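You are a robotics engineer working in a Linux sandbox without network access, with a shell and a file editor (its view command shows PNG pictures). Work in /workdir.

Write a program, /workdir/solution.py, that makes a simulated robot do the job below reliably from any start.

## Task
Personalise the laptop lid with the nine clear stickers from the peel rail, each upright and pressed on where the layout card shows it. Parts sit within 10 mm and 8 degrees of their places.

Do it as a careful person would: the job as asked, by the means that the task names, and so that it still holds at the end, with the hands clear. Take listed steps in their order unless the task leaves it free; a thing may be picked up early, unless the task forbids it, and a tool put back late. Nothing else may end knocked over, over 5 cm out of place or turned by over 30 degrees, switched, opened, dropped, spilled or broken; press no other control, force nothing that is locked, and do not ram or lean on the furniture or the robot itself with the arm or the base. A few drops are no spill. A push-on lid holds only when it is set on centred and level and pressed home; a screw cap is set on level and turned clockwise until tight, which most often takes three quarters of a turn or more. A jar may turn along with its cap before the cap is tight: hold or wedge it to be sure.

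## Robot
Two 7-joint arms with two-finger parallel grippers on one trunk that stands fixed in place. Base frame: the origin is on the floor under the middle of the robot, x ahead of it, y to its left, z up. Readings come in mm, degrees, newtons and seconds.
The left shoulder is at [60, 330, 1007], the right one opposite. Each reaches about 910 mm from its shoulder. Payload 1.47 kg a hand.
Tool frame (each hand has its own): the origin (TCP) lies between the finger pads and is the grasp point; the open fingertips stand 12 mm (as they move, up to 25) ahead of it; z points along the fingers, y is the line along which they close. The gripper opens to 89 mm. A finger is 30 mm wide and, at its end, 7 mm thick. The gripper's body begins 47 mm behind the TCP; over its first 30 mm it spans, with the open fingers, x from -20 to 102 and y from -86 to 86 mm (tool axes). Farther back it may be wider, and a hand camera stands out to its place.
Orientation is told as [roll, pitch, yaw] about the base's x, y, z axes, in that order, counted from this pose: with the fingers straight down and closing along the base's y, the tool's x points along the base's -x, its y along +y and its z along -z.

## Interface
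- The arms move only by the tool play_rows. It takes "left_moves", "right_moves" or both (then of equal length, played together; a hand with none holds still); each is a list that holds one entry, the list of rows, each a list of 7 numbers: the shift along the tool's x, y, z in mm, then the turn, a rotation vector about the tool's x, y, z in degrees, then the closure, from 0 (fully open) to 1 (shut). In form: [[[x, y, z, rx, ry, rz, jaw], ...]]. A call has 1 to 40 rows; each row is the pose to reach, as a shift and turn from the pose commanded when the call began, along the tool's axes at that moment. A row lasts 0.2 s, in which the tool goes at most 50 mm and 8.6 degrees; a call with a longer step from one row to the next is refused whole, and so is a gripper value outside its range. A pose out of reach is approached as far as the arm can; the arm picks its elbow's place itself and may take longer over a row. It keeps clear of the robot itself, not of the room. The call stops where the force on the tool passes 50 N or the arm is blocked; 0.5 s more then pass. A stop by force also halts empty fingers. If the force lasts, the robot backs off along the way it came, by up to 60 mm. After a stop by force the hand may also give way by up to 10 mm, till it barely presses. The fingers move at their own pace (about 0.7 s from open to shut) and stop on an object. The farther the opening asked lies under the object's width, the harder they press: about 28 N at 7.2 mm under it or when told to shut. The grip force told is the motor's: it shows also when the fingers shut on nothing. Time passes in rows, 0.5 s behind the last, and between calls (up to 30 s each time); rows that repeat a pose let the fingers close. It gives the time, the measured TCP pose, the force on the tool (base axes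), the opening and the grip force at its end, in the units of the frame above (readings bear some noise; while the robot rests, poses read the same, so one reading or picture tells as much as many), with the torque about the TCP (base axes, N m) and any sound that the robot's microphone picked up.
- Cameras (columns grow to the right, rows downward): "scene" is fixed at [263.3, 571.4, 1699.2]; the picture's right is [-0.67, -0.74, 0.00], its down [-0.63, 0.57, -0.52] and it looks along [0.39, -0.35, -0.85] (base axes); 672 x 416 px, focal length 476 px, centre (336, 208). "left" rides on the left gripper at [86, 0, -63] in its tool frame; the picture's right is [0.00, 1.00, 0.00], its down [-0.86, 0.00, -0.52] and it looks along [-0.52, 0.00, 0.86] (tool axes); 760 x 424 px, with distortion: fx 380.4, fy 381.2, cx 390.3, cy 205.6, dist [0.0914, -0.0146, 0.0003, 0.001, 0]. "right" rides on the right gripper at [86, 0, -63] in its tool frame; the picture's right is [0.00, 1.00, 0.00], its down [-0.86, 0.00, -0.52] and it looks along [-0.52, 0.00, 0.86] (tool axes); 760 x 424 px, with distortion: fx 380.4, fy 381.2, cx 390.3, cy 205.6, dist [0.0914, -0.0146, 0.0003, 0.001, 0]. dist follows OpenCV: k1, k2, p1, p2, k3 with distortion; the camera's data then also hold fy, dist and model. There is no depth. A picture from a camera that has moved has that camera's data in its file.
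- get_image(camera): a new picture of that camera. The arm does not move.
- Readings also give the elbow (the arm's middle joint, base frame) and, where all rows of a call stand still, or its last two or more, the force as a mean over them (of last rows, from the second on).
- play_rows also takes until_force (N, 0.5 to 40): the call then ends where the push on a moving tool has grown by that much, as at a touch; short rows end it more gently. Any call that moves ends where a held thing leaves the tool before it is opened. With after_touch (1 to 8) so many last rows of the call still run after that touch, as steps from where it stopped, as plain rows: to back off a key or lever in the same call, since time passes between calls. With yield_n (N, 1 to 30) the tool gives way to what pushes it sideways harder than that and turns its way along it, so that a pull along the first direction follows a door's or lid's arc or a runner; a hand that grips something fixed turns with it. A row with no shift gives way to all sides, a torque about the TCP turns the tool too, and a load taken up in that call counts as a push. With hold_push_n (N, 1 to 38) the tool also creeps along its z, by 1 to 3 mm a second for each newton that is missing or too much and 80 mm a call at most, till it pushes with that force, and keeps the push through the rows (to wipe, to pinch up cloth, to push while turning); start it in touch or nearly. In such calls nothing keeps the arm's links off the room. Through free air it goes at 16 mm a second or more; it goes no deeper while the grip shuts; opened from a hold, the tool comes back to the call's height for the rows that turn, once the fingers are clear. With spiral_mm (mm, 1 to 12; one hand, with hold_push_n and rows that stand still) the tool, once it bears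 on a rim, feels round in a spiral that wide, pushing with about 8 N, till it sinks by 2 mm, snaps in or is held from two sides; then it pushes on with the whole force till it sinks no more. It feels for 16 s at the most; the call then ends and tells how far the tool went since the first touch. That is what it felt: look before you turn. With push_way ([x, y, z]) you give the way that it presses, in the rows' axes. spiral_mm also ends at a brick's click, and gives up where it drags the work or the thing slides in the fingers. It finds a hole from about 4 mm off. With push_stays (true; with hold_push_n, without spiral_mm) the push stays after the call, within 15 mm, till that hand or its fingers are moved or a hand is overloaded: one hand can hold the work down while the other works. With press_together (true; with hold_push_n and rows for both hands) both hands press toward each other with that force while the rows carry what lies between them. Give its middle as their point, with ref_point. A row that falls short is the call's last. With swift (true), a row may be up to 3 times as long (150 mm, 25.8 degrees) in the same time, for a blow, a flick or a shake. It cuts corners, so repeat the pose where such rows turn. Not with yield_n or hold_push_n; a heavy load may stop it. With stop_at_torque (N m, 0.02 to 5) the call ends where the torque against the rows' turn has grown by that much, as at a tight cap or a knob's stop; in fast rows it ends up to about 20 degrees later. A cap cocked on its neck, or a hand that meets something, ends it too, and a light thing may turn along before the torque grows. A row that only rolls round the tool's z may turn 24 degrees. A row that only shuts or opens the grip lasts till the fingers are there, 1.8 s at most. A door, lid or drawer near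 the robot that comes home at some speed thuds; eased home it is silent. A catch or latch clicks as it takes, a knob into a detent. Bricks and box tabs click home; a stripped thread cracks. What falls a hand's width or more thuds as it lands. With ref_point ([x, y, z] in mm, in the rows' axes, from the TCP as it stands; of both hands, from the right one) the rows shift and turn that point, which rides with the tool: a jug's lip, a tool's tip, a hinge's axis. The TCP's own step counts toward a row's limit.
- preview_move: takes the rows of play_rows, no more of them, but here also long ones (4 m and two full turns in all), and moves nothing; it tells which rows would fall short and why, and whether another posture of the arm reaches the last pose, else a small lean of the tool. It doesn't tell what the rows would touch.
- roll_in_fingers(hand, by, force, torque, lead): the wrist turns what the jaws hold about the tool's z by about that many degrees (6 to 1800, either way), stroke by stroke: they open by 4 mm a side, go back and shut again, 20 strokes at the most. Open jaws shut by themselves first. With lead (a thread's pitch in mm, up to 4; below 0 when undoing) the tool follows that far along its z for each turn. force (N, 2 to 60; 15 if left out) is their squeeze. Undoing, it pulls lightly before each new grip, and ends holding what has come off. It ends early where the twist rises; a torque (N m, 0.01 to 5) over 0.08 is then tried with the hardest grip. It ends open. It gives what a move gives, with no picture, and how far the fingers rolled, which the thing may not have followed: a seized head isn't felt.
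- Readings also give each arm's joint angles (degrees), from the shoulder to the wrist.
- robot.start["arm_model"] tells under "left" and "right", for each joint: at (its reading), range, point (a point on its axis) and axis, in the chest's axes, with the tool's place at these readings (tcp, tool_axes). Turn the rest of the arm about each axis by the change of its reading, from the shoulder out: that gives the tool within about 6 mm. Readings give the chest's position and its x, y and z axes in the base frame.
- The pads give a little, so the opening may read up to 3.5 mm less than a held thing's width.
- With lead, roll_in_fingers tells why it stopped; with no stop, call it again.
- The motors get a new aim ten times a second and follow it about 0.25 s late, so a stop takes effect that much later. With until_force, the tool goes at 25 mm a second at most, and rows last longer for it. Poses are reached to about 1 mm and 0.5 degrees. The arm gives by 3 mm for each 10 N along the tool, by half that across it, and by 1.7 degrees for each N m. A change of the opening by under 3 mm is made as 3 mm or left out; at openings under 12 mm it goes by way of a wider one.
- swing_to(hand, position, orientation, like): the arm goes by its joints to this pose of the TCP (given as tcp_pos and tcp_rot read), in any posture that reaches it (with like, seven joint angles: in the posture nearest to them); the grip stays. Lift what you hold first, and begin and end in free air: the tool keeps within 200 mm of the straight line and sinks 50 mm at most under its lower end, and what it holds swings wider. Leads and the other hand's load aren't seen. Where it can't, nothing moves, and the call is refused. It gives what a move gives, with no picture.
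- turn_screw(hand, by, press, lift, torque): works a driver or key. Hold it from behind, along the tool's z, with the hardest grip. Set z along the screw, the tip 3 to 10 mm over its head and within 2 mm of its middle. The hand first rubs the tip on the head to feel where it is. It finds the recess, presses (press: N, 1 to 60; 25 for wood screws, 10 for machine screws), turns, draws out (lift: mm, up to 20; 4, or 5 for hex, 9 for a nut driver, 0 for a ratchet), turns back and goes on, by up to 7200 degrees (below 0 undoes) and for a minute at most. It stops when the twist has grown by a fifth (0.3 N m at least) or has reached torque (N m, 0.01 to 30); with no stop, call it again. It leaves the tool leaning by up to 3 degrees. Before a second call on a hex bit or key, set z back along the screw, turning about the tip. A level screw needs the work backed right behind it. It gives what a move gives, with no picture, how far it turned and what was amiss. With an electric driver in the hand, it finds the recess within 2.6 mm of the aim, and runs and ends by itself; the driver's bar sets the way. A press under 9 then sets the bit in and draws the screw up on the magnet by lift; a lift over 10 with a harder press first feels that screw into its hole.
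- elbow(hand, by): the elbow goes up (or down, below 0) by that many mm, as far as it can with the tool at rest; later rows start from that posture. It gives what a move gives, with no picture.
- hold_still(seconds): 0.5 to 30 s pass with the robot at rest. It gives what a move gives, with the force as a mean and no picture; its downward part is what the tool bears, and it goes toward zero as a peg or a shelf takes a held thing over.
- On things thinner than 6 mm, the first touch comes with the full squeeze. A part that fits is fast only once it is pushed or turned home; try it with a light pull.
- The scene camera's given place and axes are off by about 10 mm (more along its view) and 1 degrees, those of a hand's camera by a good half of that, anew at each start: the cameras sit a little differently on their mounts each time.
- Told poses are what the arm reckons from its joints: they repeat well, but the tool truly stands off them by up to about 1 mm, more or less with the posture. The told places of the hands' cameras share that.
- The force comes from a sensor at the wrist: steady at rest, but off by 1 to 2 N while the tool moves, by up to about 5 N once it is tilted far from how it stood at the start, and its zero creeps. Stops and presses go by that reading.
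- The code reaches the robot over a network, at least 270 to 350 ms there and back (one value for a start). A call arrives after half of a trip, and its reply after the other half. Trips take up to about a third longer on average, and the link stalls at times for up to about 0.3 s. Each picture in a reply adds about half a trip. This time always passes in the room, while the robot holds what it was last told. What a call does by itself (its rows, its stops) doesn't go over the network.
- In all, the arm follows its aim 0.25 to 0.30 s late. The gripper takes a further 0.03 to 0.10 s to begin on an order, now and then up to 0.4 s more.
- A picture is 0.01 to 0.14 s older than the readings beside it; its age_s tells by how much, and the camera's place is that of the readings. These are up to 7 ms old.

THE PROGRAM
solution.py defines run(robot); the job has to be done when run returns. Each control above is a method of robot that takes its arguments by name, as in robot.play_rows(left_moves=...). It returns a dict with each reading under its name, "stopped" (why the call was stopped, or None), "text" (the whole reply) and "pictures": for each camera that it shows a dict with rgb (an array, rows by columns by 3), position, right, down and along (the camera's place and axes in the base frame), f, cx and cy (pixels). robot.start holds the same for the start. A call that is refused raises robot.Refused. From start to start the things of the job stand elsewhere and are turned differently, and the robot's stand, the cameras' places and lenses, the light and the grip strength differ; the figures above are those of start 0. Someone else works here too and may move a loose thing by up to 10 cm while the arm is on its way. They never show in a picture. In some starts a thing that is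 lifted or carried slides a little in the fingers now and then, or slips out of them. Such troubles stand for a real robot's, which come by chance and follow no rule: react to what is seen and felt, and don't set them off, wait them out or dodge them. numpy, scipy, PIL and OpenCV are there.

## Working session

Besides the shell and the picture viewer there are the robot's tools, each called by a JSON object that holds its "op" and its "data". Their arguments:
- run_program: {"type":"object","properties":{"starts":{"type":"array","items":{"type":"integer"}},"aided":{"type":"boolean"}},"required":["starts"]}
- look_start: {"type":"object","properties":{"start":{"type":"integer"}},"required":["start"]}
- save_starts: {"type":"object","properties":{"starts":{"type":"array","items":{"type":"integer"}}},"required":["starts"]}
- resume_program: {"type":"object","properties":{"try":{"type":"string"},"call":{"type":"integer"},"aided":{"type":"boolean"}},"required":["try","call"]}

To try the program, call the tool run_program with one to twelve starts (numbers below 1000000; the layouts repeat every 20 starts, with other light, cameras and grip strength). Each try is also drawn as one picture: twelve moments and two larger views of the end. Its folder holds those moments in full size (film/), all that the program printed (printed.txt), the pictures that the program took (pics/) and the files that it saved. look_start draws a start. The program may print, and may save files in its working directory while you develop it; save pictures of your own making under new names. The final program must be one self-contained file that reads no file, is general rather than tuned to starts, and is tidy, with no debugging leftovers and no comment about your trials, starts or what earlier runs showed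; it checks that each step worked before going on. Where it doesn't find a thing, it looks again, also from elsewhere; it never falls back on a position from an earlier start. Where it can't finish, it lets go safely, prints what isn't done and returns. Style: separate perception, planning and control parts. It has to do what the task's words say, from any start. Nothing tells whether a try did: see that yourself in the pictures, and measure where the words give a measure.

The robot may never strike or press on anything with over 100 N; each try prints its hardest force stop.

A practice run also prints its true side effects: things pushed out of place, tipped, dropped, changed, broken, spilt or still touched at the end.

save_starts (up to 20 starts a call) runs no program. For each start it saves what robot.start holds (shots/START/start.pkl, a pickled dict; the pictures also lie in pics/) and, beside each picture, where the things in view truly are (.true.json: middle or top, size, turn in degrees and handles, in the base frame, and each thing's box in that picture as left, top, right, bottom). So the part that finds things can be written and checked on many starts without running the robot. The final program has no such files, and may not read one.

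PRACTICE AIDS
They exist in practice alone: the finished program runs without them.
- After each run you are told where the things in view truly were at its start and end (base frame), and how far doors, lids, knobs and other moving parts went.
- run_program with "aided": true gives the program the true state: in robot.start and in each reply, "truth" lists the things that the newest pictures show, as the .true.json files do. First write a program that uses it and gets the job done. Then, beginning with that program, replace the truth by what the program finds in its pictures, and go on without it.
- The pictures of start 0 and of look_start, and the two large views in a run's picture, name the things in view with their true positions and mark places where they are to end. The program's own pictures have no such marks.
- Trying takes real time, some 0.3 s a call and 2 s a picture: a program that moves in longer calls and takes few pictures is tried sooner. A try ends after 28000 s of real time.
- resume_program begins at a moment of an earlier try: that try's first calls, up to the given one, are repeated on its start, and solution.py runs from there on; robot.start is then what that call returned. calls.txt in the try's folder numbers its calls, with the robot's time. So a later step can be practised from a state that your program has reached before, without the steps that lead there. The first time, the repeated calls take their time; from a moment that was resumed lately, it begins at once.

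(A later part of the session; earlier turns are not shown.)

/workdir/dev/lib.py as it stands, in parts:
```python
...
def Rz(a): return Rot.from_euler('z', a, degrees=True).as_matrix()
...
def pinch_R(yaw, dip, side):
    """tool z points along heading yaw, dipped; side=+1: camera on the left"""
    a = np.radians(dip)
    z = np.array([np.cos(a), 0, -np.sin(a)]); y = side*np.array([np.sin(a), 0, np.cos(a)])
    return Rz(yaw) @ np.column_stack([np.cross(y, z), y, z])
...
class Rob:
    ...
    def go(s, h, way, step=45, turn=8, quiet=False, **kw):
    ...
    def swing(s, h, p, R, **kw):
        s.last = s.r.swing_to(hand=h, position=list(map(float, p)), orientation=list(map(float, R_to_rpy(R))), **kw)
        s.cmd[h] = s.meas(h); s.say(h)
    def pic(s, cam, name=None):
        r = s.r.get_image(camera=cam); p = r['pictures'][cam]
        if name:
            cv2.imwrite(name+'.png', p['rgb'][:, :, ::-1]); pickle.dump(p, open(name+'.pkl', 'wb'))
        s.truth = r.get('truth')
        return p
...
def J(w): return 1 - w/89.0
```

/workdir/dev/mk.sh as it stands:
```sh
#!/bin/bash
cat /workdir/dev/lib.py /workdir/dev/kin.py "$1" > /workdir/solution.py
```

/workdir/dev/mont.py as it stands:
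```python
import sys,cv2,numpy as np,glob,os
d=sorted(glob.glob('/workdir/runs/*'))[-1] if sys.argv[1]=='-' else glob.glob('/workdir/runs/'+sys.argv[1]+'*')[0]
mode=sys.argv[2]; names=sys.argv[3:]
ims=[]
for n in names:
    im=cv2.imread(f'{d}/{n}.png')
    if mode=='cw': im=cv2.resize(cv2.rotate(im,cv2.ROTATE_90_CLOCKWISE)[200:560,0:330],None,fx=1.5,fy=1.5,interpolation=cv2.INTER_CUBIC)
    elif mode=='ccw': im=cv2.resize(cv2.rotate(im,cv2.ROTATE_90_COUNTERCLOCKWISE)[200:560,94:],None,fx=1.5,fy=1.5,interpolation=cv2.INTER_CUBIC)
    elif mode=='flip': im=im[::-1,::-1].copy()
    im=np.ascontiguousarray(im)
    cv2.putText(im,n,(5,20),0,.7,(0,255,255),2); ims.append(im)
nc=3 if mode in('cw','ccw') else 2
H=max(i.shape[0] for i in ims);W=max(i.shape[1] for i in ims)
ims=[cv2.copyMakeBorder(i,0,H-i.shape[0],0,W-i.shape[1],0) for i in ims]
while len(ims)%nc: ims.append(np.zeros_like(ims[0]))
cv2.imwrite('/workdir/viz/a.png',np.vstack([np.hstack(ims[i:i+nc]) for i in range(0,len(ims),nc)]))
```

View /workdir/viz/a.png

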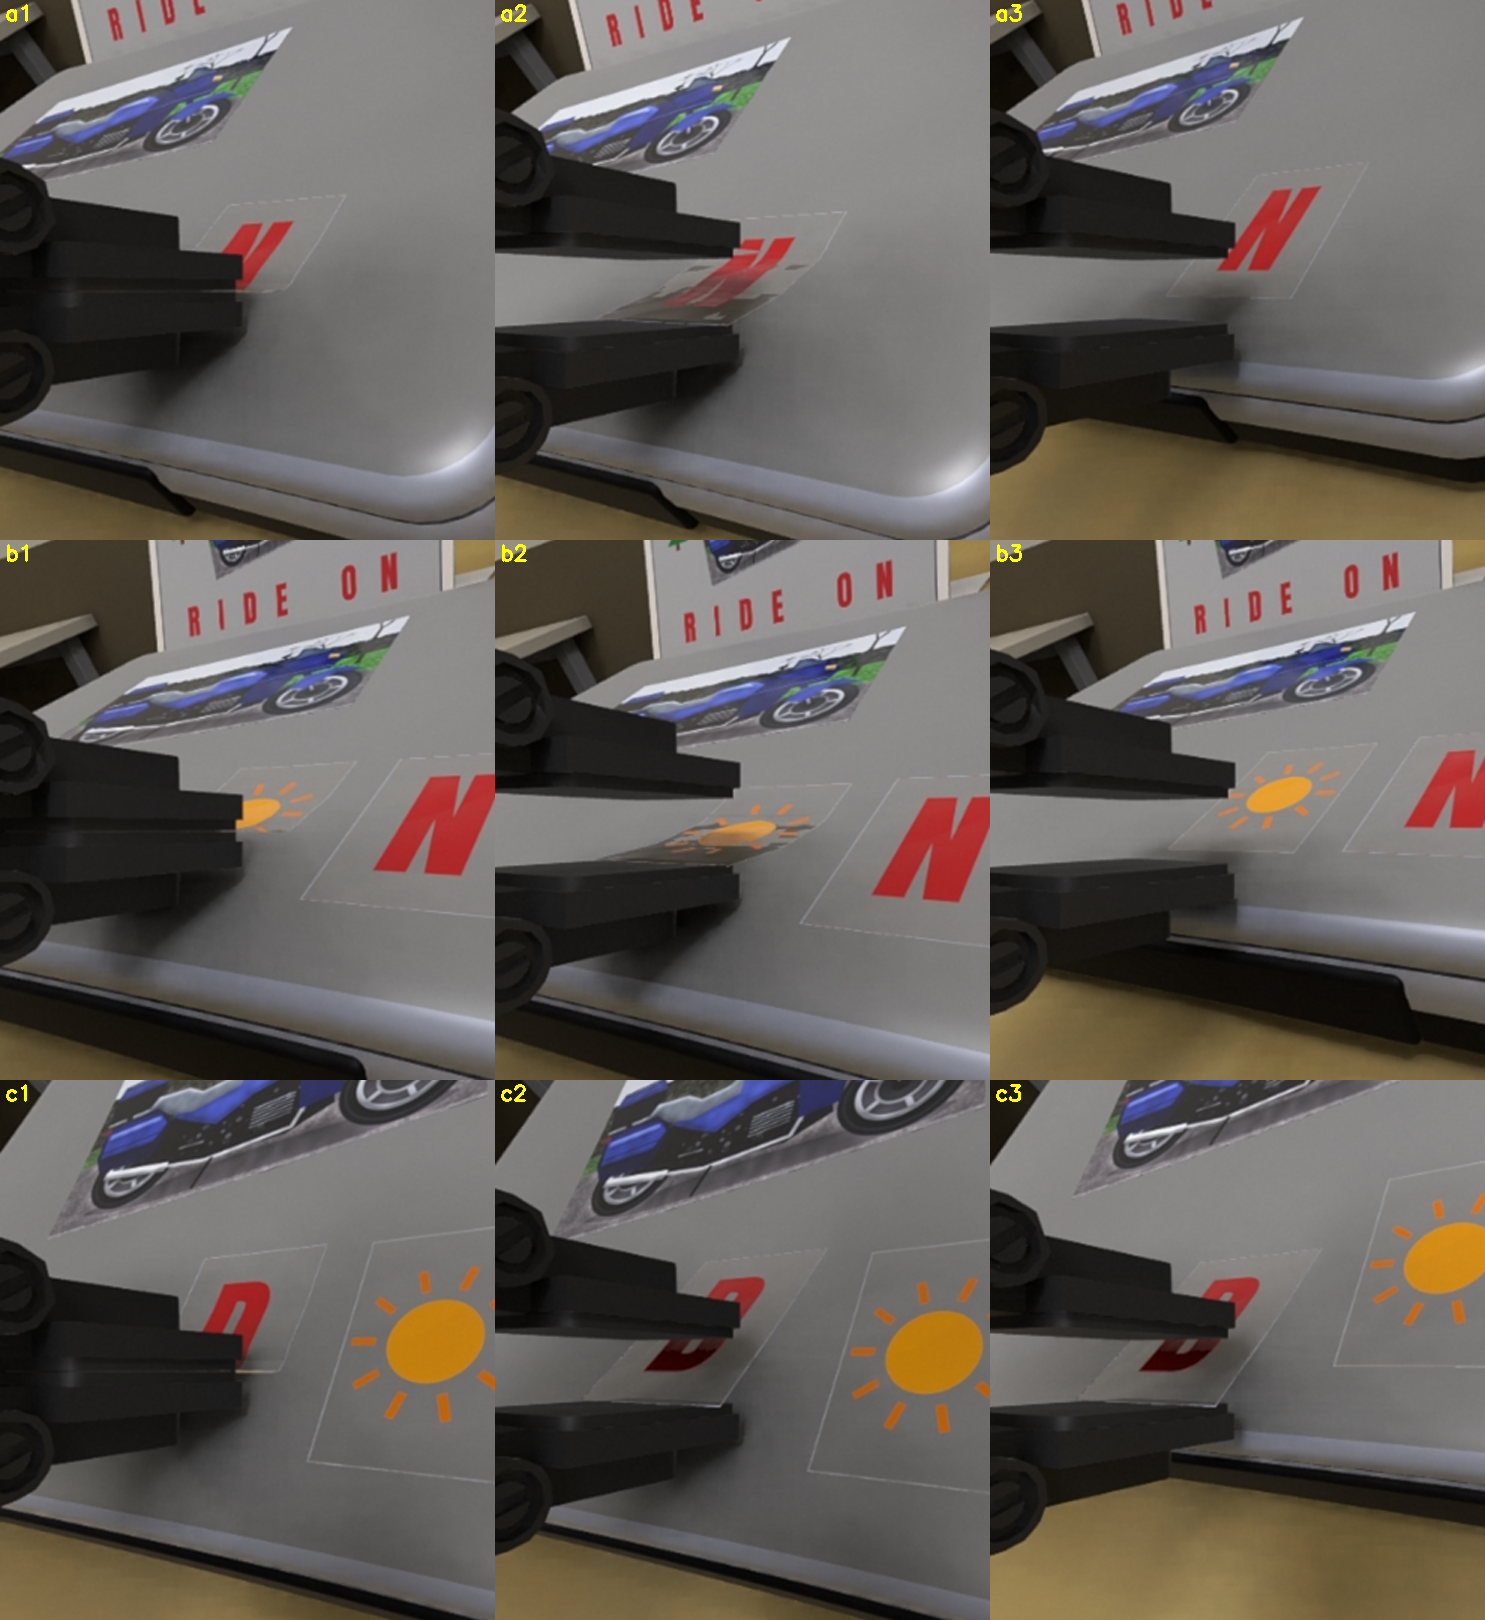

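```bash
cd /workdir/dev; cat > e6.py <<'EOF'
up=np.array([0,0,1.])
def get(b,key):
    for t in b.last['truth']:
        if key in t['name']: return t
def st(b,key):
    t=get(b,key)
    return (t['centre'],t['yaw'],t['tilt'],t['foot_top_z'],b.last['left_wrist_force']) if t else None
def pick(b,h,c,yaw,dip,d,side,first=False):
    v = Rz(yaw)[:,0]; R = pinch_R(yaw, dip, side); z = R[:,2]; a=np.radians(dip)
    P = c + (17.3-26)*v - (17.3-d)*z; T = P - 24.2*z
    if first:
        b.go(h, [(None,None,J(30))],quiet=True); b.swing(h, T-60*z+40*up, R, like=[30,36,16,131,54,-53,-110]); way=[]
    else: way=[(b.cmd[h][0]+50*up,None),(T-40*z+30*up,R,J(30))]
    b.go(h, way+[(T-30*z,R),(T-15*z,R),(T,R),(T,R),(T,R),(T,R,1),(T+5*up,R),(T+15*up+3*v,R),(T+40*up+10*v,R)],quiet=True)
def place(b,h,c,yaw,dip,d,cl,mode,extra,side,key,again=False):
    v = Rz(yaw)[:,0]; R = pinch_R(yaw, dip, side); z = R[:,2]; a=np.radians(dip); L=52-d
    yup=np.sin(a)*v+np.cos(a)*up
    E = c+26*v
    def T(hh): return E - np.sqrt(L*L-hh*hh)*v + hh*up - 24.2*z
    h0=L*np.sin(a); hmin=7*np.cos(a)+cl
    b.go(h, [(T(h0)+(10 if again else 40)*up,R),(T(h0)+3*up,R,1)]+[(T(x),R) for x in np.linspace(h0,hmin,6)]+[(None,None)]*2,step=35,quiet=True); s1=st(b,key)
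    B=T(hmin)+6.4*yup+extra*up
    if mode=='lift': B=T(hmin+6.4*np.cos(a)+extra); way=[(B,R),(None,None),(B,R,J(13))]
    if mode=='sync': way=[(B,R,J(13)),(None,None)]
    if mode=='open': way=[(None,None,J(13)),(B,R)]
    b.go(h, way,quiet=True); s2=st(b,key)
    b.go(h, [(B-18*v,R)],step=3,quiet=True); s3=st(b,key)
    ok=s3[3][1]<780
    print(key,(d,dip,cl,mode,extra),'OK' if ok else 'FAIL', np.round(np.array(s3[0])-c)[:2],'\n   ',s1,'\n   ',s2,'\n   ',s3)
    return ok
SETS={-111:[(10,45,1,'sync',0),(10,45,1,'open',0),(10,45,1,'lift',3),(12,45,1,'lift',0),(14,45,1,'lift',0),(10,45,4,'lift',0)],
      -110:[(8,45,1,'sync',0),(6,45,1,'sync',0),(8,45,1,'sync',3),(8,45,4,'sync',0),(8,45,1,'sync',6),(8,45,6,'sync',0)],
      -130:[(8,35,1,'sync',0),(6,35,1,'sync',0),(10,35,1,'sync',0),(8,35,1,'sync',3),(8,35,3,'sync',0),(12,35,1,'sync',0)],
      -117:[(8,52,1,'sync',0),(6,52,1,'sync',0),(10,52,1,'sync',0),(8,52,4,'sync',0),(8,52,1,'sync',3),(12,52,1,'sync',0)]}
def run(robot):
    b = Rob(robot); h='left'
    rail=get(b,'peel rail'); lap=np.array(get(b,'laptop')['centre']); yaw=rail['yaw']+90
    keys=['letter n','sun','letter d','letter r','fir','letter e']
    C=[np.array(get(b,k)['centre']) for k in keys]
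    for i,(d,dip,cl,mode,extra) in enumerate(SETS[int(rail['centre'][1])]):
        pick(b,h,C[i],yaw,30,d,-1,i==0)
        c=np.array([lap[0]-70,lap[1]-130+45*i,777.5])
        if not place(b,h,c,0,dip,d,cl,mode,extra,-1,keys[i]):
            if not place(b,h,c,0,45,d,0,'open',0,-1,keys[i],True): break
    b.go(h,[(b.cmd[h][0]+100*up,None)])
EOF
./mk.sh e6.py
```

```text
(no output)
```

{"op": "run_program", "data": {"starts": [0,5,7,19], "aided": true}}

```text
start 0: the program ran to its end; ended at 43 s after 17 calls; force stops 0; side effects: cut sun is still touched; picture: runs/009_start0/film.png
truly, at the start (base frame, mm): laptop middle [645.0, 335.0, 753.0], turned 90.0 degrees; clear letter n sticker middle [603.0, 90.0, 810.0], turned -93.0 degrees; clear sun sticker middle [600.0, 41.0, 810.0], turned -93.0 degrees; clear letter d sticker middle [597.0, -9.0, 810.0], turned -93.0 degrees; clear letter r sticker middle [594.0, -59.0, 810.0], turned -93.0 degrees; clear fir sticker middle [591.0, -109.0, 810.0], turned -93.0 degrees; clear letter e sticker middle [588.0, -159.0, 810.0], turned -93.0 degrees; clear letter o sticker middle [585.0, -209.0, 810.0], turned -93.0 degrees; clear mountain sticker middle [582.0, -259.0, 810.0], turned -93.0 degrees; clear letter i sticker middle [579.0, -309.0, 810.0], turned -93.0 degrees; sticker peel rail middle [628.0, -111.0, 775.0], turned -93.0 degrees
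truly, at the end (base frame, mm): laptop middle [645.0, 335.0, 753.0], turned 90.0 degrees; clear letter n sticker middle [572.0, 206.0, 778.0], turned -90.0 degrees; clear sun sticker middle [553.0, 249.0, 870.0], turned -89.0 degrees; clear letter d sticker middle [597.0, -9.0, 810.0], turned -93.0 degrees; clear letter r sticker middle [594.0, -59.0, 810.0], turned -93.0 degrees; clear fir sticker middle [591.0, -109.0, 810.0], turned -93.0 degrees; clear letter e sticker middle [588.0, -159.0, 810.0], turned -93.0 degrees; clear letter o sticker middle [585.0, -209.0, 810.0], turned -93.0 degrees; clear mountain sticker middle [582.0, -259.0, 810.0], turned -93.0 degrees; clear letter i sticker middle [579.0, -309.0, 810.0], turned -93.0 degrees; laptop lid middle [646.0, 335.0, 772.0], turned to -0.0 degrees (shut 0.0, open 100.0); motorbike sticker middle [666.0, 357.0, 778.0], turned -81.0 degrees; sticker peel rail middle [628.0, -111.0, 775.0], turned -93.0 degrees; printer power button middle [826.0, 36.0, 913.0], slid to -0.0 (shut 0.0, open 2.0); backing paper scrap middle [861.0, 257.0, 740.0], its own corners [[813.0, 249.0, 740.0], [833.0, 227.0, 740.0], [866.0, 221.0, 740.0], [877.0, 299.0, 740.0]], 100% lying open; printer copy button middle [844.0, 14.0, 913.0], slid to -0.0 (shut 0.0, open 2.0)
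truly, parts that move: laptop lid turns from 0 (shut) to 100 (open) degrees: -0 at the start, -0 to -0 on the way, -0 at the end; printer power button slides from 0 (shut) to 2 (open) mm: -0 at the start, -0 to -0 on the way, -0 at the end; printer copy button slides from 0 (shut) to 2 (open) mm: -0 at the start, -0 to -0 on the way, -0 at the end; printer scan button slides from 0 (shut) to 2 (open) mm: -0 at the start, -0 to -0 on the way, -0 at the end; printer paper flap turns from 0 (shut) to 90 (open) degrees: 90 at the start, 90 to 90 on the way, 90 at the end; printer tray extension slides from 0 (shut) to 82 (open) mm: 0 at the start, 0 to 0 on the way, 0 at the end
left t 5.2 pos [515.5, 94.8, 896.3] rot [-60.0, -0.1, 87.0] F [-0.5, 0.9, 2.0] w 30.4 g 0.1 q [24.5, 22.5, 26.5, 142.8, 56.8, -57.2, -112.7] stop None 
letter n (10, 45, 1, 'sync', 0) FAIL [-16.   1.] 
    ([575.0, 206.0, 784.0], -90.0, 0, [777.0, 790.0], [-0.6, 1.1, 1.7]) 
    ([578.0, 206.0, 783.0], -90.0, 13, [777.0, 789.0], [-0.3, 0.9, 1.9]) 
    ([559.0, 206.0, 783.0], -90.0, 13, [777.0, 789.0], [-0.5, 0.9, 1.3])
letter n (10, 45, 0, 'open', 0) OK [-3.  1.] 
    ([575.0, 206.0, 784.0], -90.0, 0, [777.0, 790.0], [0.3, 0.4, 3.8]) 
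    ([574.0, 206.0, 785.0], -90.0, 19, [777.0, 792.0], [-0.5, 0.5, 3.6]) 
    ([572.0, 206.0, 778.0], -90.0, 0, [777.0, 778.0], [0.4, 0.9, 2.7])
sun (10, 45, 1, 'open', 0) FAIL [-15.  -1.] 
    ([576.0, 249.0, 784.0], -91.0, 0, [777.0, 790.0], [-0.4, 0.0, 3.1]) 
    ([577.0, 249.0, 783.0], -90.0, 12, [777.0, 789.0], [-0.5, 1.0, 2.1]) 
    ([560.0, 249.0, 783.0], -91.0, 13, [777.0, 789.0], [-0.4, 0.7, 1.5])
sun (10, 45, 0, 'open', 0) FAIL [-15.   0.] 
    ([576.0, 249.0, 784.0], -90.0, 0, [777.0, 790.0], [-1.5, 0.1, 5.2]) 
    ([578.0, 249.0, 783.0], -89.0, 12, [777.0, 789.0], [-1.7, 0.5, 4.4]) 
    ([560.0, 250.0, 783.0], -89.0, 12, [777.0, 789.0], [0.4, 1.0, 3.0])
left t 42.7 pos [528.8, 249.8, 903.8] rot [-44.9, 0.2, 90.2] F [-0.3, 0.8, 1.5] w 12.8 g 0.1 q [6.7, -0.8, 18.8, 153.3, 51.6, -22.6, -120.2] stop None

start 5: the program ran to its end; ended at 84 s after 29 calls; force stops 0; side effects: cut fir is still touched; picture: runs/009_start5/film.png
truly, at the start (base frame, mm): laptop middle [645.0, 335.0, 753.0], turned 90.0 degrees; clear letter n sticker middle [616.0, 93.0, 810.0], turned -105.0 degrees; clear sun sticker middle [603.0, 45.0, 810.0], turned -105.0 degrees; clear letter d sticker middle [590.0, -4.0, 810.0], turned -105.0 degrees; clear letter r sticker middle [578.0, -52.0, 810.0], turned -105.0 degrees; clear fir sticker middle [565.0, -100.0, 810.0], turned -105.0 degrees; clear letter e sticker middle [552.0, -149.0, 810.0], turned -105.0 degrees; clear letter o sticker middle [539.0, -197.0, 810.0], turned -105.0 degrees; clear mountain sticker middle [526.0, -245.0, 810.0], turned -105.0 degrees; clear letter i sticker middle [513.0, -293.0, 810.0], turned -105.0 degrees; sticker peel rail middle [601.0, -110.0, 775.0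], turned -105.0 degrees; laptop lid middle [646.0, 335.0, 772.0], turned to -0.0 degrees (shut 0.0, open 100.0); motorbike sticker middle [666.0, 357.0, 778.0], turned -81.0 degrees
truly, at the end (base frame, mm): laptop middle [645.0, 335.0, 753.0], turned 90.0 degrees; clear letter n sticker middle [573.0, 205.0, 778.0], turned -90.0 degrees; clear sun sticker middle [572.0, 249.0, 778.0], turned -90.0 degrees; clear letter d sticker middle [574.0, 296.0, 778.0], turned -90.0 degrees; clear letter r sticker middle [574.0, 340.0, 778.0], turned -90.0 degrees; clear fir sticker middle [552.0, 386.0, 868.0], turned -89.0 degrees; clear letter e sticker middle [552.0, -149.0, 810.0], turned -105.0 degrees; clear letter o sticker middle [539.0, -197.0, 810.0], turned -105.0 degrees; clear mountain sticker middle [526.0, -245.0, 810.0], turned -105.0 degrees; clear letter i sticker middle [513.0, -293.0, 810.0], turned -105.0 degrees; laptop lid middle [646.0, 335.0, 772.0], turned to -0.0 degrees (shut 0.0, open 100.0); motorbike sticker middle [666.0, 357.0, 778.0], turned -81.0 degrees; sticker peel rail middle [601.0, -110.0, 775.0], turned -105.0 degrees; layout card middle [891.0, 440.0, 829.0], turned -92.0 degrees; backing paper scrap middle [861.0, 257.0, 740.0], its own corners [[813.0, 249.0, 740.0], [833.0, 227.0, 740.0], [866.0, 221.0, 740.0], [877.0, 299.0, 740.0]], 100% lying open; printer tray extension middle [894.0, 194.0, 766.0], slid to 0.0 (shut 0.0, open 82.0)
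truly, parts that move: laptop lid turns from 0 (shut) to 100 (open) degrees: -0 at the start, -0 to -0 on the way, -0 at the end; printer paper flap turns from 0 (shut) to 90 (open) degrees: 90 at the start, 90 to 90 on the way, 90 at the end; printer tray extension slides from 0 (shut) to 82 (open) mm: 0 at the start, 0 to 0 on the way, 0 at the end
left t 5.4 pos [529.4, 116.1, 897.2] rot [-60.0, -0.2, 75.0] F [0.0, 0.5, -0.4] w 29.6 g 0.0 q [6.3, 18.3, 30.9, 151.7, 29.2, -52.6, -106.6] stop None 
letter n (8, 45, 1, 'sync', 0) OK [-2.  0.] 
    ([575.0, 205.0, 784.0], -90.0, 0, [778.0, 790.0], [1.4, 0.2, 1.9]) 
    ([574.0, 205.0, 784.0], -90.0, 17, [778.0, 791.0], [-0.1, 1.0, 0.2]) 
    ([573.0, 205.0, 778.0], -90.0, 0, [778.0, 778.0], [0.0, 0.7, -0.2])
sun (6, 45, 1, 'sync', 0) OK [-3. -1.] 
    ([575.0, 249.0, 784.0], -90.0, 0, [777.0, 790.0], [-0.4, 0.6, 4.2]) 
    ([573.0, 249.0, 783.0], -90.0, 15, [778.0, 789.0], [-0.5, 1.3, 0.7]) 
    ([572.0, 249.0, 778.0], -90.0, 0, [778.0, 778.0], [0.2, 0.3, -0.1])
letter d (8, 45, 1, 'sync', 3) FAIL [-15.   0.] 
    ([576.0, 296.0, 784.0], -90.0, 0, [778.0, 790.0], [-2.8, 0.8, 6.2]) 
    ([578.0, 295.0, 784.0], -90.0, 13, [777.0, 790.0], [0.0, 0.5, -0.6]) 
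    ([560.0, 295.0, 784.0], -90.0, 13, [777.0, 790.0], [0.2, 0.5, -0.5])
letter d (8, 45, 0, 'open', 0) OK [-1.  1.] 
    ([576.0, 296.0, 784.0], -90.0, 0, [777.0, 790.0], [-2.3, 1.3, 6.4]) 
    ([575.0, 296.0, 783.0], -90.0, 15, [777.0, 789.0], [-2.1, 0.5, 2.6]) 
    ([574.0, 296.0, 778.0], -90.0, 0, [777.0, 778.0], [1.1, 0.5, 1.0])
letter r (8, 45, 4, 'sync', 0) OK [-1.  0.] 
    ([576.0, 340.0, 784.0], -90.0, 3, [777.0, 791.0], [0.1, 0.0, -0.3]) 
    ([576.0, 340.0, 784.0], -90.0, 0, [777.0, 790.0], [-0.4, 0.9, -0.5]) 
    ([574.0, 340.0, 778.0], -90.0, 0, [777.0, 778.0], [0.3, 0.8, -0.4])
fir (8, 45, 1, 'sync', 6) FAIL [-17.  -1.] 
    ([575.0, 384.0, 784.0], -90.0, 0, [777.0, 790.0], [-1.2, -0.1, 3.7]) 
    ([576.0, 385.0, 786.0], -90.0, 18, [777.0, 794.0], [-0.3, 0.6, -0.4]) 
    ([558.0, 384.0, 786.0], -90.0, 18, [777.0, 794.0], [0.0, 0.9, -0.6])
fir (8, 45, 0, 'open', 0) FAIL [-16.   0.] 
    ([575.0, 385.0, 784.0], -90.0, 0, [777.0, 790.0], [-3.2, 0.3, 6.5]) 
    ([577.0, 385.0, 783.0], -90.0, 12, [777.0, 789.0], [-1.5, 1.2, 3.4]) 
    ([559.0, 385.0, 783.0], -89.0, 12, [777.0, 788.0], [0.9, 0.7, 1.1])
left t 83.5 pos [526.8, 386.2, 902.6] rot [-44.9, 0.2, 90.1] F [-0.1, 1.4, -0.4] w 12.8 g 0.1 q [-43.0, -2.8, 22.6, 156.3, -42.8, -22.5, -63.2] stop None

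start 7: the program ran to its end; ended at 109 s after 36 calls; force stops 0; side effects: none; picture: runs/009_start7/film.png
truly, at the start (base frame, mm): laptop middle [695.0, 335.0, 753.0], turned 90.0 degrees; clear letter n sticker middle [599.0, 70.0, 810.0], turned -89.0 degrees; clear sun sticker middle [599.0, 20.0, 810.0], turned -89.0 degrees; clear letter d sticker middle [600.0, -30.0, 810.0], turned -89.0 degrees; clear letter r sticker middle [601.0, -80.0, 810.0], turned -89.0 degrees; clear fir sticker middle [601.0, -130.0, 810.0], turned -89.0 degrees; clear letter e sticker middle [602.0, -180.0, 810.0], turned -89.0 degrees; clear letter o sticker middle [603.0, -230.0, 810.0], turned -89.0 degrees; clear mountain sticker middle [604.0, -280.0, 810.0], turned -89.0 degrees; clear letter i sticker middle [604.0, -330.0, 810.0], turned -89.0 degrees; sticker peel rail middle [639.0, -130.0, 775.0], turned -89.0 degrees; laptop lid middle [696.0, 335.0, 772.0], turned to -0.0 degrees (shut 0.0, open 100.0); motorbike sticker middle [716.0, 357.0, 778.0], turned -81.0 degrees
truly, at the end (base frame, mm): laptop middle [695.0, 335.0, 753.0], turned 90.0 degrees; clear letter n sticker middle [623.0, 205.0, 778.0], turned -91.0 degrees; clear sun sticker middle [622.0, 250.0, 778.0], turned -91.0 degrees; clear letter d sticker middle [626.0, 295.0, 778.0], turned -91.0 degrees; clear letter r sticker middle [623.0, 340.0, 778.0], turned -90.0 degrees; clear fir sticker middle [621.0, 385.0, 778.0], turned -90.0 degrees; clear letter e sticker middle [623.0, 431.0, 778.0], turned -90.0 degrees; clear letter o sticker middle [603.0, -230.0, 810.0], turned -89.0 degrees; clear mountain sticker middle [604.0, -280.0, 810.0], turned -89.0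 degrees; clear letter i sticker middle [604.0, -330.0, 810.0], turned -89.0 degrees; motorbike sticker middle [716.0, 357.0, 778.0], turned -81.0 degrees; laptop lid middle [696.0, 335.0, 772.0], turned to -0.0 degrees (shut 0.0, open 100.0); sticker peel rail middle [639.0, -130.0, 775.0], turned -89.0 degrees; layout card middle [945.0, 442.0, 829.0], turned -89.0 degrees; backing paper scrap middle [911.0, 257.0, 740.0], its own corners [[863.0, 249.0, 740.0], [883.0, 227.0, 740.0], [916.0, 221.0, 740.0], [927.0, 299.0, 740.0]], 100% lying open
truly, parts that move: laptop lid turns from 0 (shut) to 100 (open) degrees: -0 at the start, -0 to -0 on the way, -0 at the end; printer paper flap turns from 0 (shut) to 90 (open) degrees: 90 at the start, 90 to 90 on the way, 90 at the end; printer tray extension slides from 0 (shut) to 82 (open) mm: 0 at the start, 0 to 0 on the way, 0 at the end
c', 0) OK [-2.  0.] 
    ([625.0, 205.0, 783.0], -91.0, 3, [777.0, 789.0], [0.0, 0.6, 2.0]) 
    ([625.0, 205.0, 784.0], -91.0, 16, [777.0, 790.0], [-1.7, 0.3, 3.6]) 
    ([623.0, 205.0, 778.0], -91.0, 0, [777.0, 778.0], [-0.4, 0.4, 0.3])
sun (6, 35, 1, 'sync', 0) OK [-3.  0.] 
    ([624.0, 250.0, 783.0], -90.0, 2, [777.0, 788.0], [-0.4, 0.2, 2.5]) 
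    ([624.0, 250.0, 783.0], -90.0, 4, [777.0, 789.0], [-1.9, 0.7, 3.8]) 
    ([622.0, 250.0, 778.0], -91.0, 1, [777.0, 779.0], [-0.3, 0.3, 0.7])
letter d (10, 35, 1, 'sync', 0) FAIL [1. 0.] 
    ([626.0, 295.0, 784.0], -91.0, 6, [777.0, 790.0], [-0.2, 1.0, 2.4]) 
    ([628.0, 295.0, 783.0], -90.0, 13, [777.0, 789.0], [-1.2, 0.1, 2.6]) 
    ([626.0, 295.0, 780.0], -91.0, 3, [777.0, 782.0], [-0.1, -0.1, 1.2])
letter d (10, 45, 0, 'open', 0) OK [1. 0.] 
    ([626.0, 295.0, 779.0], -91.0, 1, [777.0, 780.0], [-0.5, 0.4, 0.5]) 
    ([626.0, 295.0, 778.0], -91.0, 0, [777.0, 778.0], [-0.1, 0.2, 0.5]) 
    ([626.0, 295.0, 778.0], -91.0, 0, [777.0, 778.0], [-0.2, 0.4, 0.5])
letter r (8, 35, 1, 'sync', 3) FAIL [-2.  0.] 
    ([623.0, 340.0, 784.0], -90.0, 7, [777.0, 790.0], [-1.1, 0.1, 0.8]) 
    ([623.0, 340.0, 785.0], -90.0, 13, [778.0, 792.0], [-0.4, 0.3, 0.5]) 
    ([623.0, 340.0, 779.0], -90.0, 3, [777.0, 781.0], [-0.3, 0.1, 0.6])
letter r (8, 45, 0, 'open', 0) OK [-2.  0.] 
    ([623.0, 340.0, 778.0], -90.0, 0, [777.0, 779.0], [-0.3, 0.3, 0.5]) 
    ([623.0, 340.0, 778.0], -90.0, 0, [777.0, 778.0], [-0.9, -0.2, 1.3]) 
    ([623.0, 340.0, 778.0], -90.0, 0, [777.0, 778.0], [-0.3, 0.1, 0.3])
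fir (8, 35, 3, 'sync', 0) FAIL [-18.   0.] 
    ([623.0, 385.0, 785.0], -90.0, 13, [777.0, 792.0], [-0.5, 0.2, 0.6]) 
    ([625.0, 385.0, 785.0], -90.0, 15, [777.0, 792.0], [-0.6, 0.3, 0.3]) 
    ([607.0, 385.0, 784.0], -90.0, 15, [777.0, 791.0], [-0.6, 0.2, 0.6])
fir (8, 45, 0, 'open', 0) OK [-4.  0.] 
    ([623.0, 385.0, 784.0], -90.0, 0, [777.0, 790.0], [0.1, 1.6, 2.3]) 
    ([623.0, 385.0, 784.0], -90.0, 0, [777.0, 790.0], [-0.3, 0.5, 1.0]) 
    ([621.0, 385.0, 778.0], -90.0, 0, [777.0, 778.0], [-0.3, 0.1, 0.6])
letter e (12, 35, 1, 'sync', 0) OK [-2.  1.] 
    ([625.0, 431.0, 785.0], -90.0, 12, [777.0, 792.0], [-0.4, 0.1, 1.0]) 
    ([625.0, 431.0, 785.0], -90.0, 19, [777.0, 792.0], [-1.4, 0.4, 2.7]) 
    ([623.0, 431.0, 778.0], -90.0, 0, [777.0, 778.0], [-0.3, 0.0, 1.0])
left t 108.9 pos [576.4, 429.5, 903.6] rot [-54.9, -0.2, 90.0] F [-0.6, -0.1, 0.7] w 12.7 g 0.0 q [32.4, 24.3, -61.6, 145.2, -46.7, -49.3, -51.7] stop None

start 19: the program ran to its end; ended at 37 s after 14 calls; force stops 0; side effects: cut sun is still touched; picture: runs/009_start19/film.png
truly, at the start (base frame, mm): laptop middle [695.0, 335.0, 753.0], turned 90.0 degrees; clear letter n sticker middle [607.0, 87.0, 810.0], turned -99.0 degrees; clear sun sticker middle [599.0, 37.0, 810.0], turned -99.0 degrees; clear letter d sticker middle [592.0, -12.0, 810.0], turned -99.0 degrees; clear letter r sticker middle [584.0, -61.0, 810.0], turned -99.0 degrees; clear fir sticker middle [576.0, -111.0, 810.0], turned -99.0 degrees; clear letter e sticker middle [569.0, -160.0, 810.0], turned -99.0 degrees; clear letter o sticker middle [561.0, -210.0, 810.0], turned -99.0 degrees; clear mountain sticker middle [553.0, -259.0, 810.0], turned -99.0 degrees; clear letter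 i sticker middle [545.0, -308.0, 810.0], turned -99.0 degrees; sticker peel rail middle [613.0, -117.0, 775.0], turned -99.0 degrees
truly, at the end (base frame, mm): laptop middle [695.0, 335.0, 753.0], turned 90.0 degrees; clear letter n sticker middle [623.0, 204.0, 778.0], turned -90.0 degrees; clear sun sticker middle [602.0, 250.0, 867.0], turned -91.0 degrees; clear letter d sticker middle [592.0, -12.0, 810.0], turned -99.0 degrees; clear letter r sticker middle [584.0, -61.0, 810.0], turned -99.0 degrees; clear fir sticker middle [576.0, -111.0, 810.0], turned -99.0 degrees; clear letter e sticker middle [569.0, -160.0, 810.0], turned -99.0 degrees; clear letter o sticker middle [561.0, -210.0, 810.0], turned -99.0 degrees; clear mountain sticker middle [553.0, -259.0, 810.0], turned -99.0 degrees; clear letter i sticker middle [545.0, -308.0, 810.0], turned -99.0 degrees; laptop lid middle [696.0, 335.0, 772.0], turned to -0.0 degrees (shut 0.0, open 100.0); motorbike sticker middle [716.0, 357.0, 778.0], turned -81.0 degrees; printer power button middle [876.0, 36.0, 913.0], slid to -0.0 (shut 0.0, open 2.0); backing paper scrap middle [911.0, 257.0, 740.0], its own corners [[863.0, 249.0, 740.0], [883.0, 227.0, 740.0], [916.0, 221.0, 740.0], [927.0, 299.0, 740.0]], 100% lying open; sticker peel rail middle [613.0, -117.0, 775.0], turned -99.0 degrees; printer copy button middle [894.0, 14.0, 913.0], slid to -0.0 (shut 0.0, open 2.0)
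truly, parts that move: laptop lid turns from 0 (shut) to 100 (open) degrees: -0 at the start, -0 to -0 on the way, -0 at the end; printer power button slides from 0 (shut) to 2 (open) mm: -0 at the start, -0 to -0 on the way, -0 at the end; printer copy button slides from 0 (shut) to 2 (open) mm: -0 at the start, -0 to -0 on the way, -0 at the end; printer scan button slides from 0 (shut) to 2 (open) mm: -0 at the start, -0 to -0 on the way, -0 at the end; printer paper flap turns from 0 (shut) to 90 (open) degrees: 90 at the start, 90 to 90 on the way, 90 at the end; printer tray extension slides from 0 (shut) to 82 (open) mm: 0 at the start, 0 to 0 on the way, 0 at the end
left t 5.2 pos [518.6, 101.3, 896.8] rot [-59.9, -0.1, 81.0] F [0.2, -0.2, 0.3] w 29.4 g 0.0 q [23.8, 18.7, 21.6, 148.4, 44.1, -53.3, -107.2] stop None 
letter n (8, 52, 1, 'sync', 0) OK [-2. -1.] 
    ([626.0, 204.0, 784.0], -90.0, 0, [777.0, 791.0], [0.7, -0.4, 3.1]) 
    ([624.0, 204.0, 785.0], -90.0, 19, [777.0, 792.0], [0.1, 0.0, 0.4]) 
    ([623.0, 204.0, 778.0], -90.0, 0, [777.0, 778.0], [0.1, 0.1, 0.4])
sun (6, 52, 1, 'sync', 0) FAIL [-15.   0.] 
    ([625.0, 250.0, 784.0], -89.0, 0, [777.0, 791.0], [-0.7, 1.0, 6.6]) 
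    ([628.0, 251.0, 782.0], -89.0, 9, [777.0, 787.0], [0.5, 0.2, 0.2]) 
    ([610.0, 250.0, 782.0], -89.0, 9, [777.0, 787.0], [0.2, 0.2, 0.6])
sun (6, 45, 0, 'open', 0) FAIL [-16.   0.] 
    ([626.0, 250.0, 784.0], -90.0, 0, [777.0, 790.0], [-1.9, 1.4, 6.6]) 
    ([627.0, 250.0, 782.0], -90.0, 9, [777.0, 786.0], [-1.2, -0.3, 2.6]) 
    ([609.0, 250.0, 782.0], -90.0, 9, [777.0, 786.0], [-0.1, 0.4, 0.4])
left t 36.7 pos [574.2, 250.2, 904.0] rot [-44.9, 0.4, 89.8] F [0.4, 0.1, 0.8] w 12.7 g 0.2 q [33.6, 5.5, -12.6, 145.7, 44.7, -19.2, -116.8] stop None
```

```bash
cd /workdir/dev; cat > e7.py <<'EOF'
up=np.array([0,0,1.])
def get(b,key):
    for t in b.last['truth']:
        if key in t['name']: return t
def run(robot):
    b = Rob(robot); h='left'
    R=pinch_R(0,50,-1); z=R[:,2]
    b.go(h,[([580,300,860],R,1)]); b.pic(h,'p1')
    a=np.radians(50); low=7*np.cos(a)
    def T(x,y,hh): return np.array([x+7*np.sin(a),y,777.5+low+hh])-24.2*z
    for key,F in [('letter n',2),('sun',6),('letter d',15)]:
        c=get(b,key)['centre']; print(get(b,key))
        b.go(h,[(T(c[0]+17,c[1],20),R),(T(c[0]+17,c[1],4),R)],quiet=True)
        b.go(h,[(T(c[0]+17,c[1],-8),R)],step=1,until_force=F)
        p=b.cmd[h][0]
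        b.go(h,[(p-np.array([34,0,0]),R)],step=3,hold_push_n=F,push_way=list(R.T@-up))
        print(b.last['text'][-400:])
        print(get(b,key))
        b.go(h,[(b.cmd[h][0]+20*up,R)],quiet=True)
    b.go(h,[([580,300,860],R,1)]); b.pic(h,'p2')
    for t in b.last['truth']: print(t)
EOF
./mk.sh e7.py; tail -2 ../runs/009_start7/calls.txt
```

```text
35 107.4 s play_rows
36 108.9 s play_rows
```

{"op": "resume_program", "data": {"try": "runs/009_start7", "call": 36, "aided": true}}

```text
start 7: the program ran to its end; ended at 139 s after 16 calls; force stops 0; side effects: none; picture: runs/010_start7/film.png
truly, at the start (base frame, mm): laptop middle [695.0, 335.0, 753.0], turned 90.0 degrees; clear letter n sticker middle [599.0, 70.0, 810.0], turned -89.0 degrees; clear sun sticker middle [599.0, 20.0, 810.0], turned -89.0 degrees; clear letter d sticker middle [600.0, -30.0, 810.0], turned -89.0 degrees; clear letter r sticker middle [601.0, -80.0, 810.0], turned -89.0 degrees; clear fir sticker middle [601.0, -130.0, 810.0], turned -89.0 degrees; clear letter e sticker middle [602.0, -180.0, 810.0], turned -89.0 degrees; clear letter o sticker middle [603.0, -230.0, 810.0], turned -89.0 degrees; clear mountain sticker middle [604.0, -280.0, 810.0], turned -89.0 degrees; clear letter i sticker middle [604.0, -330.0, 810.0], turned -89.0 degrees; sticker peel rail middle [639.0, -130.0, 775.0], turned -89.0 degrees; laptop lid middle [696.0, 335.0, 772.0], turned to -0.0 degrees (shut 0.0, open 100.0); motorbike sticker middle [716.0, 357.0, 778.0], turned -81.0 degrees
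truly, at the end (base frame, mm): laptop middle [695.0, 335.0, 753.0], turned 90.0 degrees; clear letter n sticker middle [623.0, 205.0, 778.0], turned -91.0 degrees; clear sun sticker middle [622.0, 250.0, 778.0], turned -91.0 degrees; clear letter d sticker middle [626.0, 295.0, 778.0], turned -91.0 degrees; clear letter r sticker middle [623.0, 340.0, 778.0], turned -90.0 degrees; clear fir sticker middle [621.0, 385.0, 778.0], turned -90.0 degrees; clear letter e sticker middle [623.0, 431.0, 778.0], turned -90.0 degrees; clear letter o sticker middle [603.0, -230.0, 810.0], turned -89.0 degrees; clear mountain sticker middle [604.0, -280.0, 810.0], turned -89.0 degrees; clear letter i sticker middle [604.0, -330.0, 810.0], turned -89.0 degrees; laptop lid middle [696.0, 335.0, 772.0], turned to -0.0 degrees (shut 0.0, open 100.0); motorbike sticker middle [716.0, 357.0, 778.0], turned -81.0 degrees; backing paper scrap middle [911.0, 257.0, 740.0], its own corners [[863.0, 249.0, 740.0], [883.0, 227.0, 740.0], [916.0, 221.0, 740.0], [927.0, 299.0, 740.0]], 100% lying open; sticker peel rail middle [639.0, -130.0, 775.0], turned -89.0 degrees; layout card middle [945.0, 442.0, 829.0], turned -89.0 degrees; printer tray extension middle [944.0, 194.0, 766.0], slid to 0.0 (shut 0.0, open 82.0)
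truly, parts that move: laptop lid turns from 0 (shut) to 100 (open) degrees: -0 at the start, -0 to -0 on the way, -0 at the end; printer paper flap turns from 0 (shut) to 90 (open) degrees: 90 at the start, 90 to 90 on the way, 90 at the end; printer tray extension slides from 0 (shut) to 82 (open) mm: 0 at the start, 0 to 0 on the way, 0 at the end
 765.0]}
{'name': 'clear letter n sticker', 'centre': [623.0, 205.0, 778.0], 'size': [38.0, 52.0, 0.0], 'yaw': -91.0, 'tilt': 0, 'foot_top_z': [777.0, 778.0]}
{'name': 'clear sun sticker', 'centre': [622.0, 250.0, 778.0], 'size': [38.0, 52.0, 0.0], 'yaw': -91.0, 'tilt': 0, 'foot_top_z': [777.0, 778.0]}
{'name': 'clear letter d sticker', 'centre': [626.0, 295.0, 778.0], 'size': [38.0, 52.0, 0.0], 'yaw': -91.0, 'tilt': 0, 'foot_top_z': [777.0, 778.0]}
{'name': 'clear letter r sticker', 'centre': [623.0, 340.0, 778.0], 'size': [38.0, 52.0, 0.0], 'yaw': -90.0, 'tilt': 0, 'foot_top_z': [777.0, 778.0]}
{'name': 'clear fir sticker', 'centre': [621.0, 385.0, 778.0], 'size': [38.0, 52.0, 0.0], 'yaw': -90.0, 'tilt': 0, 'foot_top_z': [777.0, 778.0]}
{'name': 'clear letter e sticker', 'centre': [623.0, 431.0, 778.0], 'size': [38.0, 52.0, 0.0], 'yaw': -90.0, 'tilt': 0, 'foot_top_z': [777.0, 778.0]}
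{'name': 'clear letter o sticker', 'centre': [603.0, -230.0, 810.0], 'size': [38.0, 52.0, 0.0], 'yaw': -89.0, 'tilt': 0, 'foot_top_z': [810.0, 810.0]}
{'name': 'clear mountain sticker', 'centre': [604.0, -280.0, 810.0], 'size': [38.0, 52.0, 0.0], 'yaw': -89.0, 'tilt': 0, 'foot_top_z': [810.0, 810.0]}
{'name': 'clear letter i sticker', 'centre': [604.0, -330.0, 810.0], 'size': [38.0, 52.0, 0.0], 'yaw': -89.0, 'tilt': 0, 'foot_top_z': [810.0, 810.0]}
{'name': 'laptop lid', 'centre': [696.0, 335.0, 772.0], 'handles': [[825.0, 335.0, 770.0]], 'moves': 'turns', 'axis': [0.0, -1.0, 0.0], 'pivot': [575.0, 335.0, 767.0], 'now': -0.0, 'shut_open': [0.0, 100.0]}
{'name': 'motorbike sticker', 'centre': [716.0, 357.0, 778.0], 'size': [150.0, 100.0, 0.0], 'yaw': -81.0, 'tilt': 0, 'foot_top_z': [777.0, 778.0]}
{'name': 'backing paper scrap', 'centre': [911.0, 257.0, 740.0], 'corners': [[955.0, 268.0, 740.0], [927.0, 299.0, 740.0], [863.0, 249.0, 740.0], [916.0, 221.0, 740.0]], 'top_z': 741.0, 'own_corners': [[863.0, 249.0, 740.0], [883.0, 227.0, 740.0], [916.0, 221.0, 740.0], [927.0, 299.0, 740.0]], 'lies_open': 1.0}
{'name': 'sticker peel rail', 'centre': [639.0, -130.0, 775.0], 'size': [460.0, 83.0, 70.0], 'yaw': -89.0, 'tilt': 0, 'foot_top_z': [740.0, 810.0]}
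{'name': 'layout card', 'centre': [945.0, 442.0, 829.0], 'size': [260.0, 133.0, 179.0], 'yaw': -89.0, 'tilt': 0, 'foot_top_z': [740.0, 919.0]}
{'name': 'printer tray extension', 'centre': [944.0, 194.0, 766.0], 'handles': [[921.0, 222.0, 767.0]], 'moves': 'slides', 'axis': [-0.62, 0.78, 0.0], 'now': 0.0, 'shut_open': [0.0, 82.0]}
```

```bash
cd /workdir/dev; cut -c1-260 $(ls -d ../runs/* | tail -1)/printed.txt | grep -v -e chest -e right_ -e '^$'| head -60; python3 mont.py - none p1 p2
```

```text
left t 110.6 pos [580.8, 301.2, 860.3] rot [-40.1, -0.1, 90.5] F [-0.3, 0.2, 0.1] w 0.0 g 22.6 q [49.9, 16.3, -55.5, 144.2, -41.4, -19.3, -44.6] stop None 
{'name': 'clear letter n sticker', 'centre': [623.0, 205.0, 778.0], 'size': [38.0, 52.0, 0.0], 'yaw': -91.0, 'tilt': 0, 'foot_top_z': [777.0, 778.0]}
left t 115.3 pos [630.6, 206.0, 799.6] rot [-40.1, 0.0, 90.2] F [-0.3, 0.2, 0.7] w 0.0 g 22.8 q [50.4, 35.5, -43.7, 130.5, -31.0, -20.1, -35.6] stop stopped in row 8 (left hand): the force on the tool changed by as much as was asked; the commanded pose now lie
left t 118.5 pos [596.5, 206.2, 799.6] rot [-40.1, 0.1, 90.3] F [-0.2, 0.1, 1.0] w 0.0 g 22.7 q [58.7, 34.2, -49.8, 137.9, -27.6, -23.3, -37.1] stop None 
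1, -0.1, -0.1]
left joints allow a turn about the tool's z of: [230.0, -360.0]
{'name': 'clear letter n sticker', 'centre': [623.0, 205.0, 778.0], 'size': [38.0, 52.0, 0.0], 'yaw': -91.0, 'tilt': 0, 'foot_top_z': [777.0, 778.0]}
{'name': 'clear sun sticker', 'centre': [622.0, 250.0, 778.0], 'size': [38.0, 52.0, 0.0], 'yaw': -91.0, 'tilt': 1, 'foot_top_z': [777.0, 779.0]}
left t 123.8 pos [629.6, 250.1, 799.7] rot [-39.5, 0.0, 89.7] F [-0.2, 0.2, 0.8] w 0.0 g 22.9 q [42.2, 33.6, -41.6, 131.8, -35.7, -22.8, -38.4] stop stopped in row 9 (left hand): the force on the tool changed by as much as was asked; the commanded pose now lie
left t 127.1 pos [598.0, 249.7, 799.5] rot [-40.8, -0.1, 90.3] F [2.2, -0.1, 5.9] w 0.0 g 22.5 q [51.8, 33.8, -48.8, 139.5, -29.1, -27.9, -41.1] stop None 
0.1]
left joints allow a turn about the tool's z of: [220.0, -360.0]
{'name': 'clear sun sticker', 'centre': [622.0, 250.0, 778.0], 'size': [38.0, 52.0, 0.0], 'yaw': -91.0, 'tilt': 0, 'foot_top_z': [777.0, 778.0]}
{'name': 'clear letter d sticker', 'centre': [626.0, 295.0, 778.0], 'size': [38.0, 52.0, 0.0], 'yaw': -91.0, 'tilt': 0, 'foot_top_z': [777.0, 778.0]}
left t 132.7 pos [630.6, 295.2, 799.7] rot [-40.0, 0.3, 89.7] F [-1.3, 0.2, 2.7] w 0.0 g 23.0 q [34.0, 33.4, -39.9, 132.0, -40.0, -26.5, -40.1] stop stopped in row 10 (left hand): the force on the tool changed by as much as was asked; the commanded pose now li
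left t 136.0 pos [603.5, 294.8, 798.8] rot [-41.0, 0.0, 90.2] F [7.7, 1.0, 14.6] w 0.0 g 22.5 q [41.8, 33.3, -46.0, 138.9, -33.6, -31.0, -43.9] stop None 
left joints allow a turn about the tool's z of: [210.0, -360.0]
{'name': 'clear letter d sticker', 'centre': [626.0, 295.0, 778.0], 'size': [38.0, 52.0, 0.0], 'yaw': -91.0, 'tilt': 0, 'foot_top_z': [777.0, 778.0]}
left t 138.6 pos [579.7, 299.9, 860.4] rot [-39.7, 0.0, 90.1] F [-0.6, 0.3, 0.3] w 0.0 g 22.5 q [47.1, 14.8, -52.0, 144.6, -39.1, -18.2, -47.8] stop None 
{'name': 'laptop', 'centre': [695.0, 335.0, 753.0], 'size': [358.0, 258.0, 26.0], 'yaw': 90.0, 'tilt': 0, 'foot_top_z': [740.0, 765.0]}
{'name': 'clear letter n sticker', 'centre': [623.0, 205.0, 778.0], 'size': [38.0, 52.0, 0.0], 'yaw': -91.0, 'tilt': 0, 'foot_top_z': [777.0, 778.0]}
{'name': 'clear sun sticker', 'centre': [622.0, 250.0, 778.0], 'size': [38.0, 52.0, 0.0], 'yaw': -91.0, 'tilt': 0, 'foot_top_z': [777.0, 778.0]}
{'name': 'clear letter d sticker', 'centre': [626.0, 295.0, 778.0], 'size': [38.0, 52.0, 0.0], 'yaw': -91.0, 'tilt': 0, 'foot_top_z': [777.0, 778.0]}
{'name': 'clear letter r sticker', 'centre': [623.0, 340.0, 778.0], 'size': [38.0, 52.0, 0.0], 'yaw': -90.0, 'tilt': 0, 'foot_top_z': [777.0, 778.0]}
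{'name': 'clear fir sticker', 'centre': [621.0, 385.0, 778.0], 'size': [38.0, 52.0, 0.0], 'yaw': -90.0, 'tilt': 0, 'foot_top_z': [777.0, 778.0]}
{'name': 'clear letter e sticker', 'centre': [623.0, 431.0, 778.0], 'size': [38.0, 52.0, 0.0], 'yaw': -90.0, 'tilt': 0, 'foot_top_z': [777.0, 778.0]}
{'name': 'clear letter o sticker', 'centre': [603.0, -230.0, 810.0], 'size': [38.0, 52.0, 0.0], 'yaw': -89.0, 'tilt': 0, 'foot_top_z': [810.0, 810.0]}
{'name': 'clear mountain sticker', 'centre': [604.0, -280.0, 810.0], 'size': [38.0, 52.0, 0.0], 'yaw': -89.0, 'tilt': 0, 'foot_top_z': [810.0, 810.0]}
{'name': 'clear letter i sticker', 'centre': [604.0, -330.0, 810.0], 'size': [38.0, 52.0, 0.0], 'yaw': -89.0, 'tilt': 0, 'foot_top_z': [810.0, 810.0]}
{'name': 'laptop lid', 'centre': [696.0, 335.0, 772.0], 'handles': [[825.0, 335.0, 770.0]], 'moves': 'turns', 'axis': [0.0, -1.0, 0.0], 'pivot': [575.0, 335.0, 767.0], 'now': -0.0, 'shut_open': [0.0, 100.0]}
{'name': 'motorbike sticker', 'centre': [716.0, 357.0, 778.0], 'size': [150.0, 100.0, 0.0], 'yaw': -81.0, 'tilt': 0, 'foot_top_z': [777.0, 778.0]}
{'name': 'backing paper scrap', 'centre': [911.0, 257.0, 740.0], 'corners': [[955.0, 268.0, 740.0], [927.0, 299.0, 740.0], [863.0, 249.0, 740.0], [916.0, 221.0, 740.0]], 'top_z': 741.0, 'own_corners': [[863.0, 249.0, 740.0], [883.0, 227.0, 740.0], [916.0, 221.
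{'name': 'sticker peel rail', 'centre': [639.0, -130.0, 775.0], 'size': [460.0, 83.0, 70.0], 'yaw': -89.0, 'tilt': 0, 'foot_top_z': [740.0, 810.0]}
{'name': 'layout card', 'centre': [945.0, 442.0, 829.0], 'size': [260.0, 133.0, 179.0], 'yaw': -89.0, 'tilt': 0, 'foot_top_z': [740.0, 919.0]}
{'name': 'printer tray extension', 'centre': [944.0, 194.0, 766.0], 'handles': [[921.0, 222.0, 767.0]], 'moves': 'slides', 'axis': [-0.62, 0.78, 0.0], 'now': 0.0, 'shut_open': [0.0, 82.0]}
```

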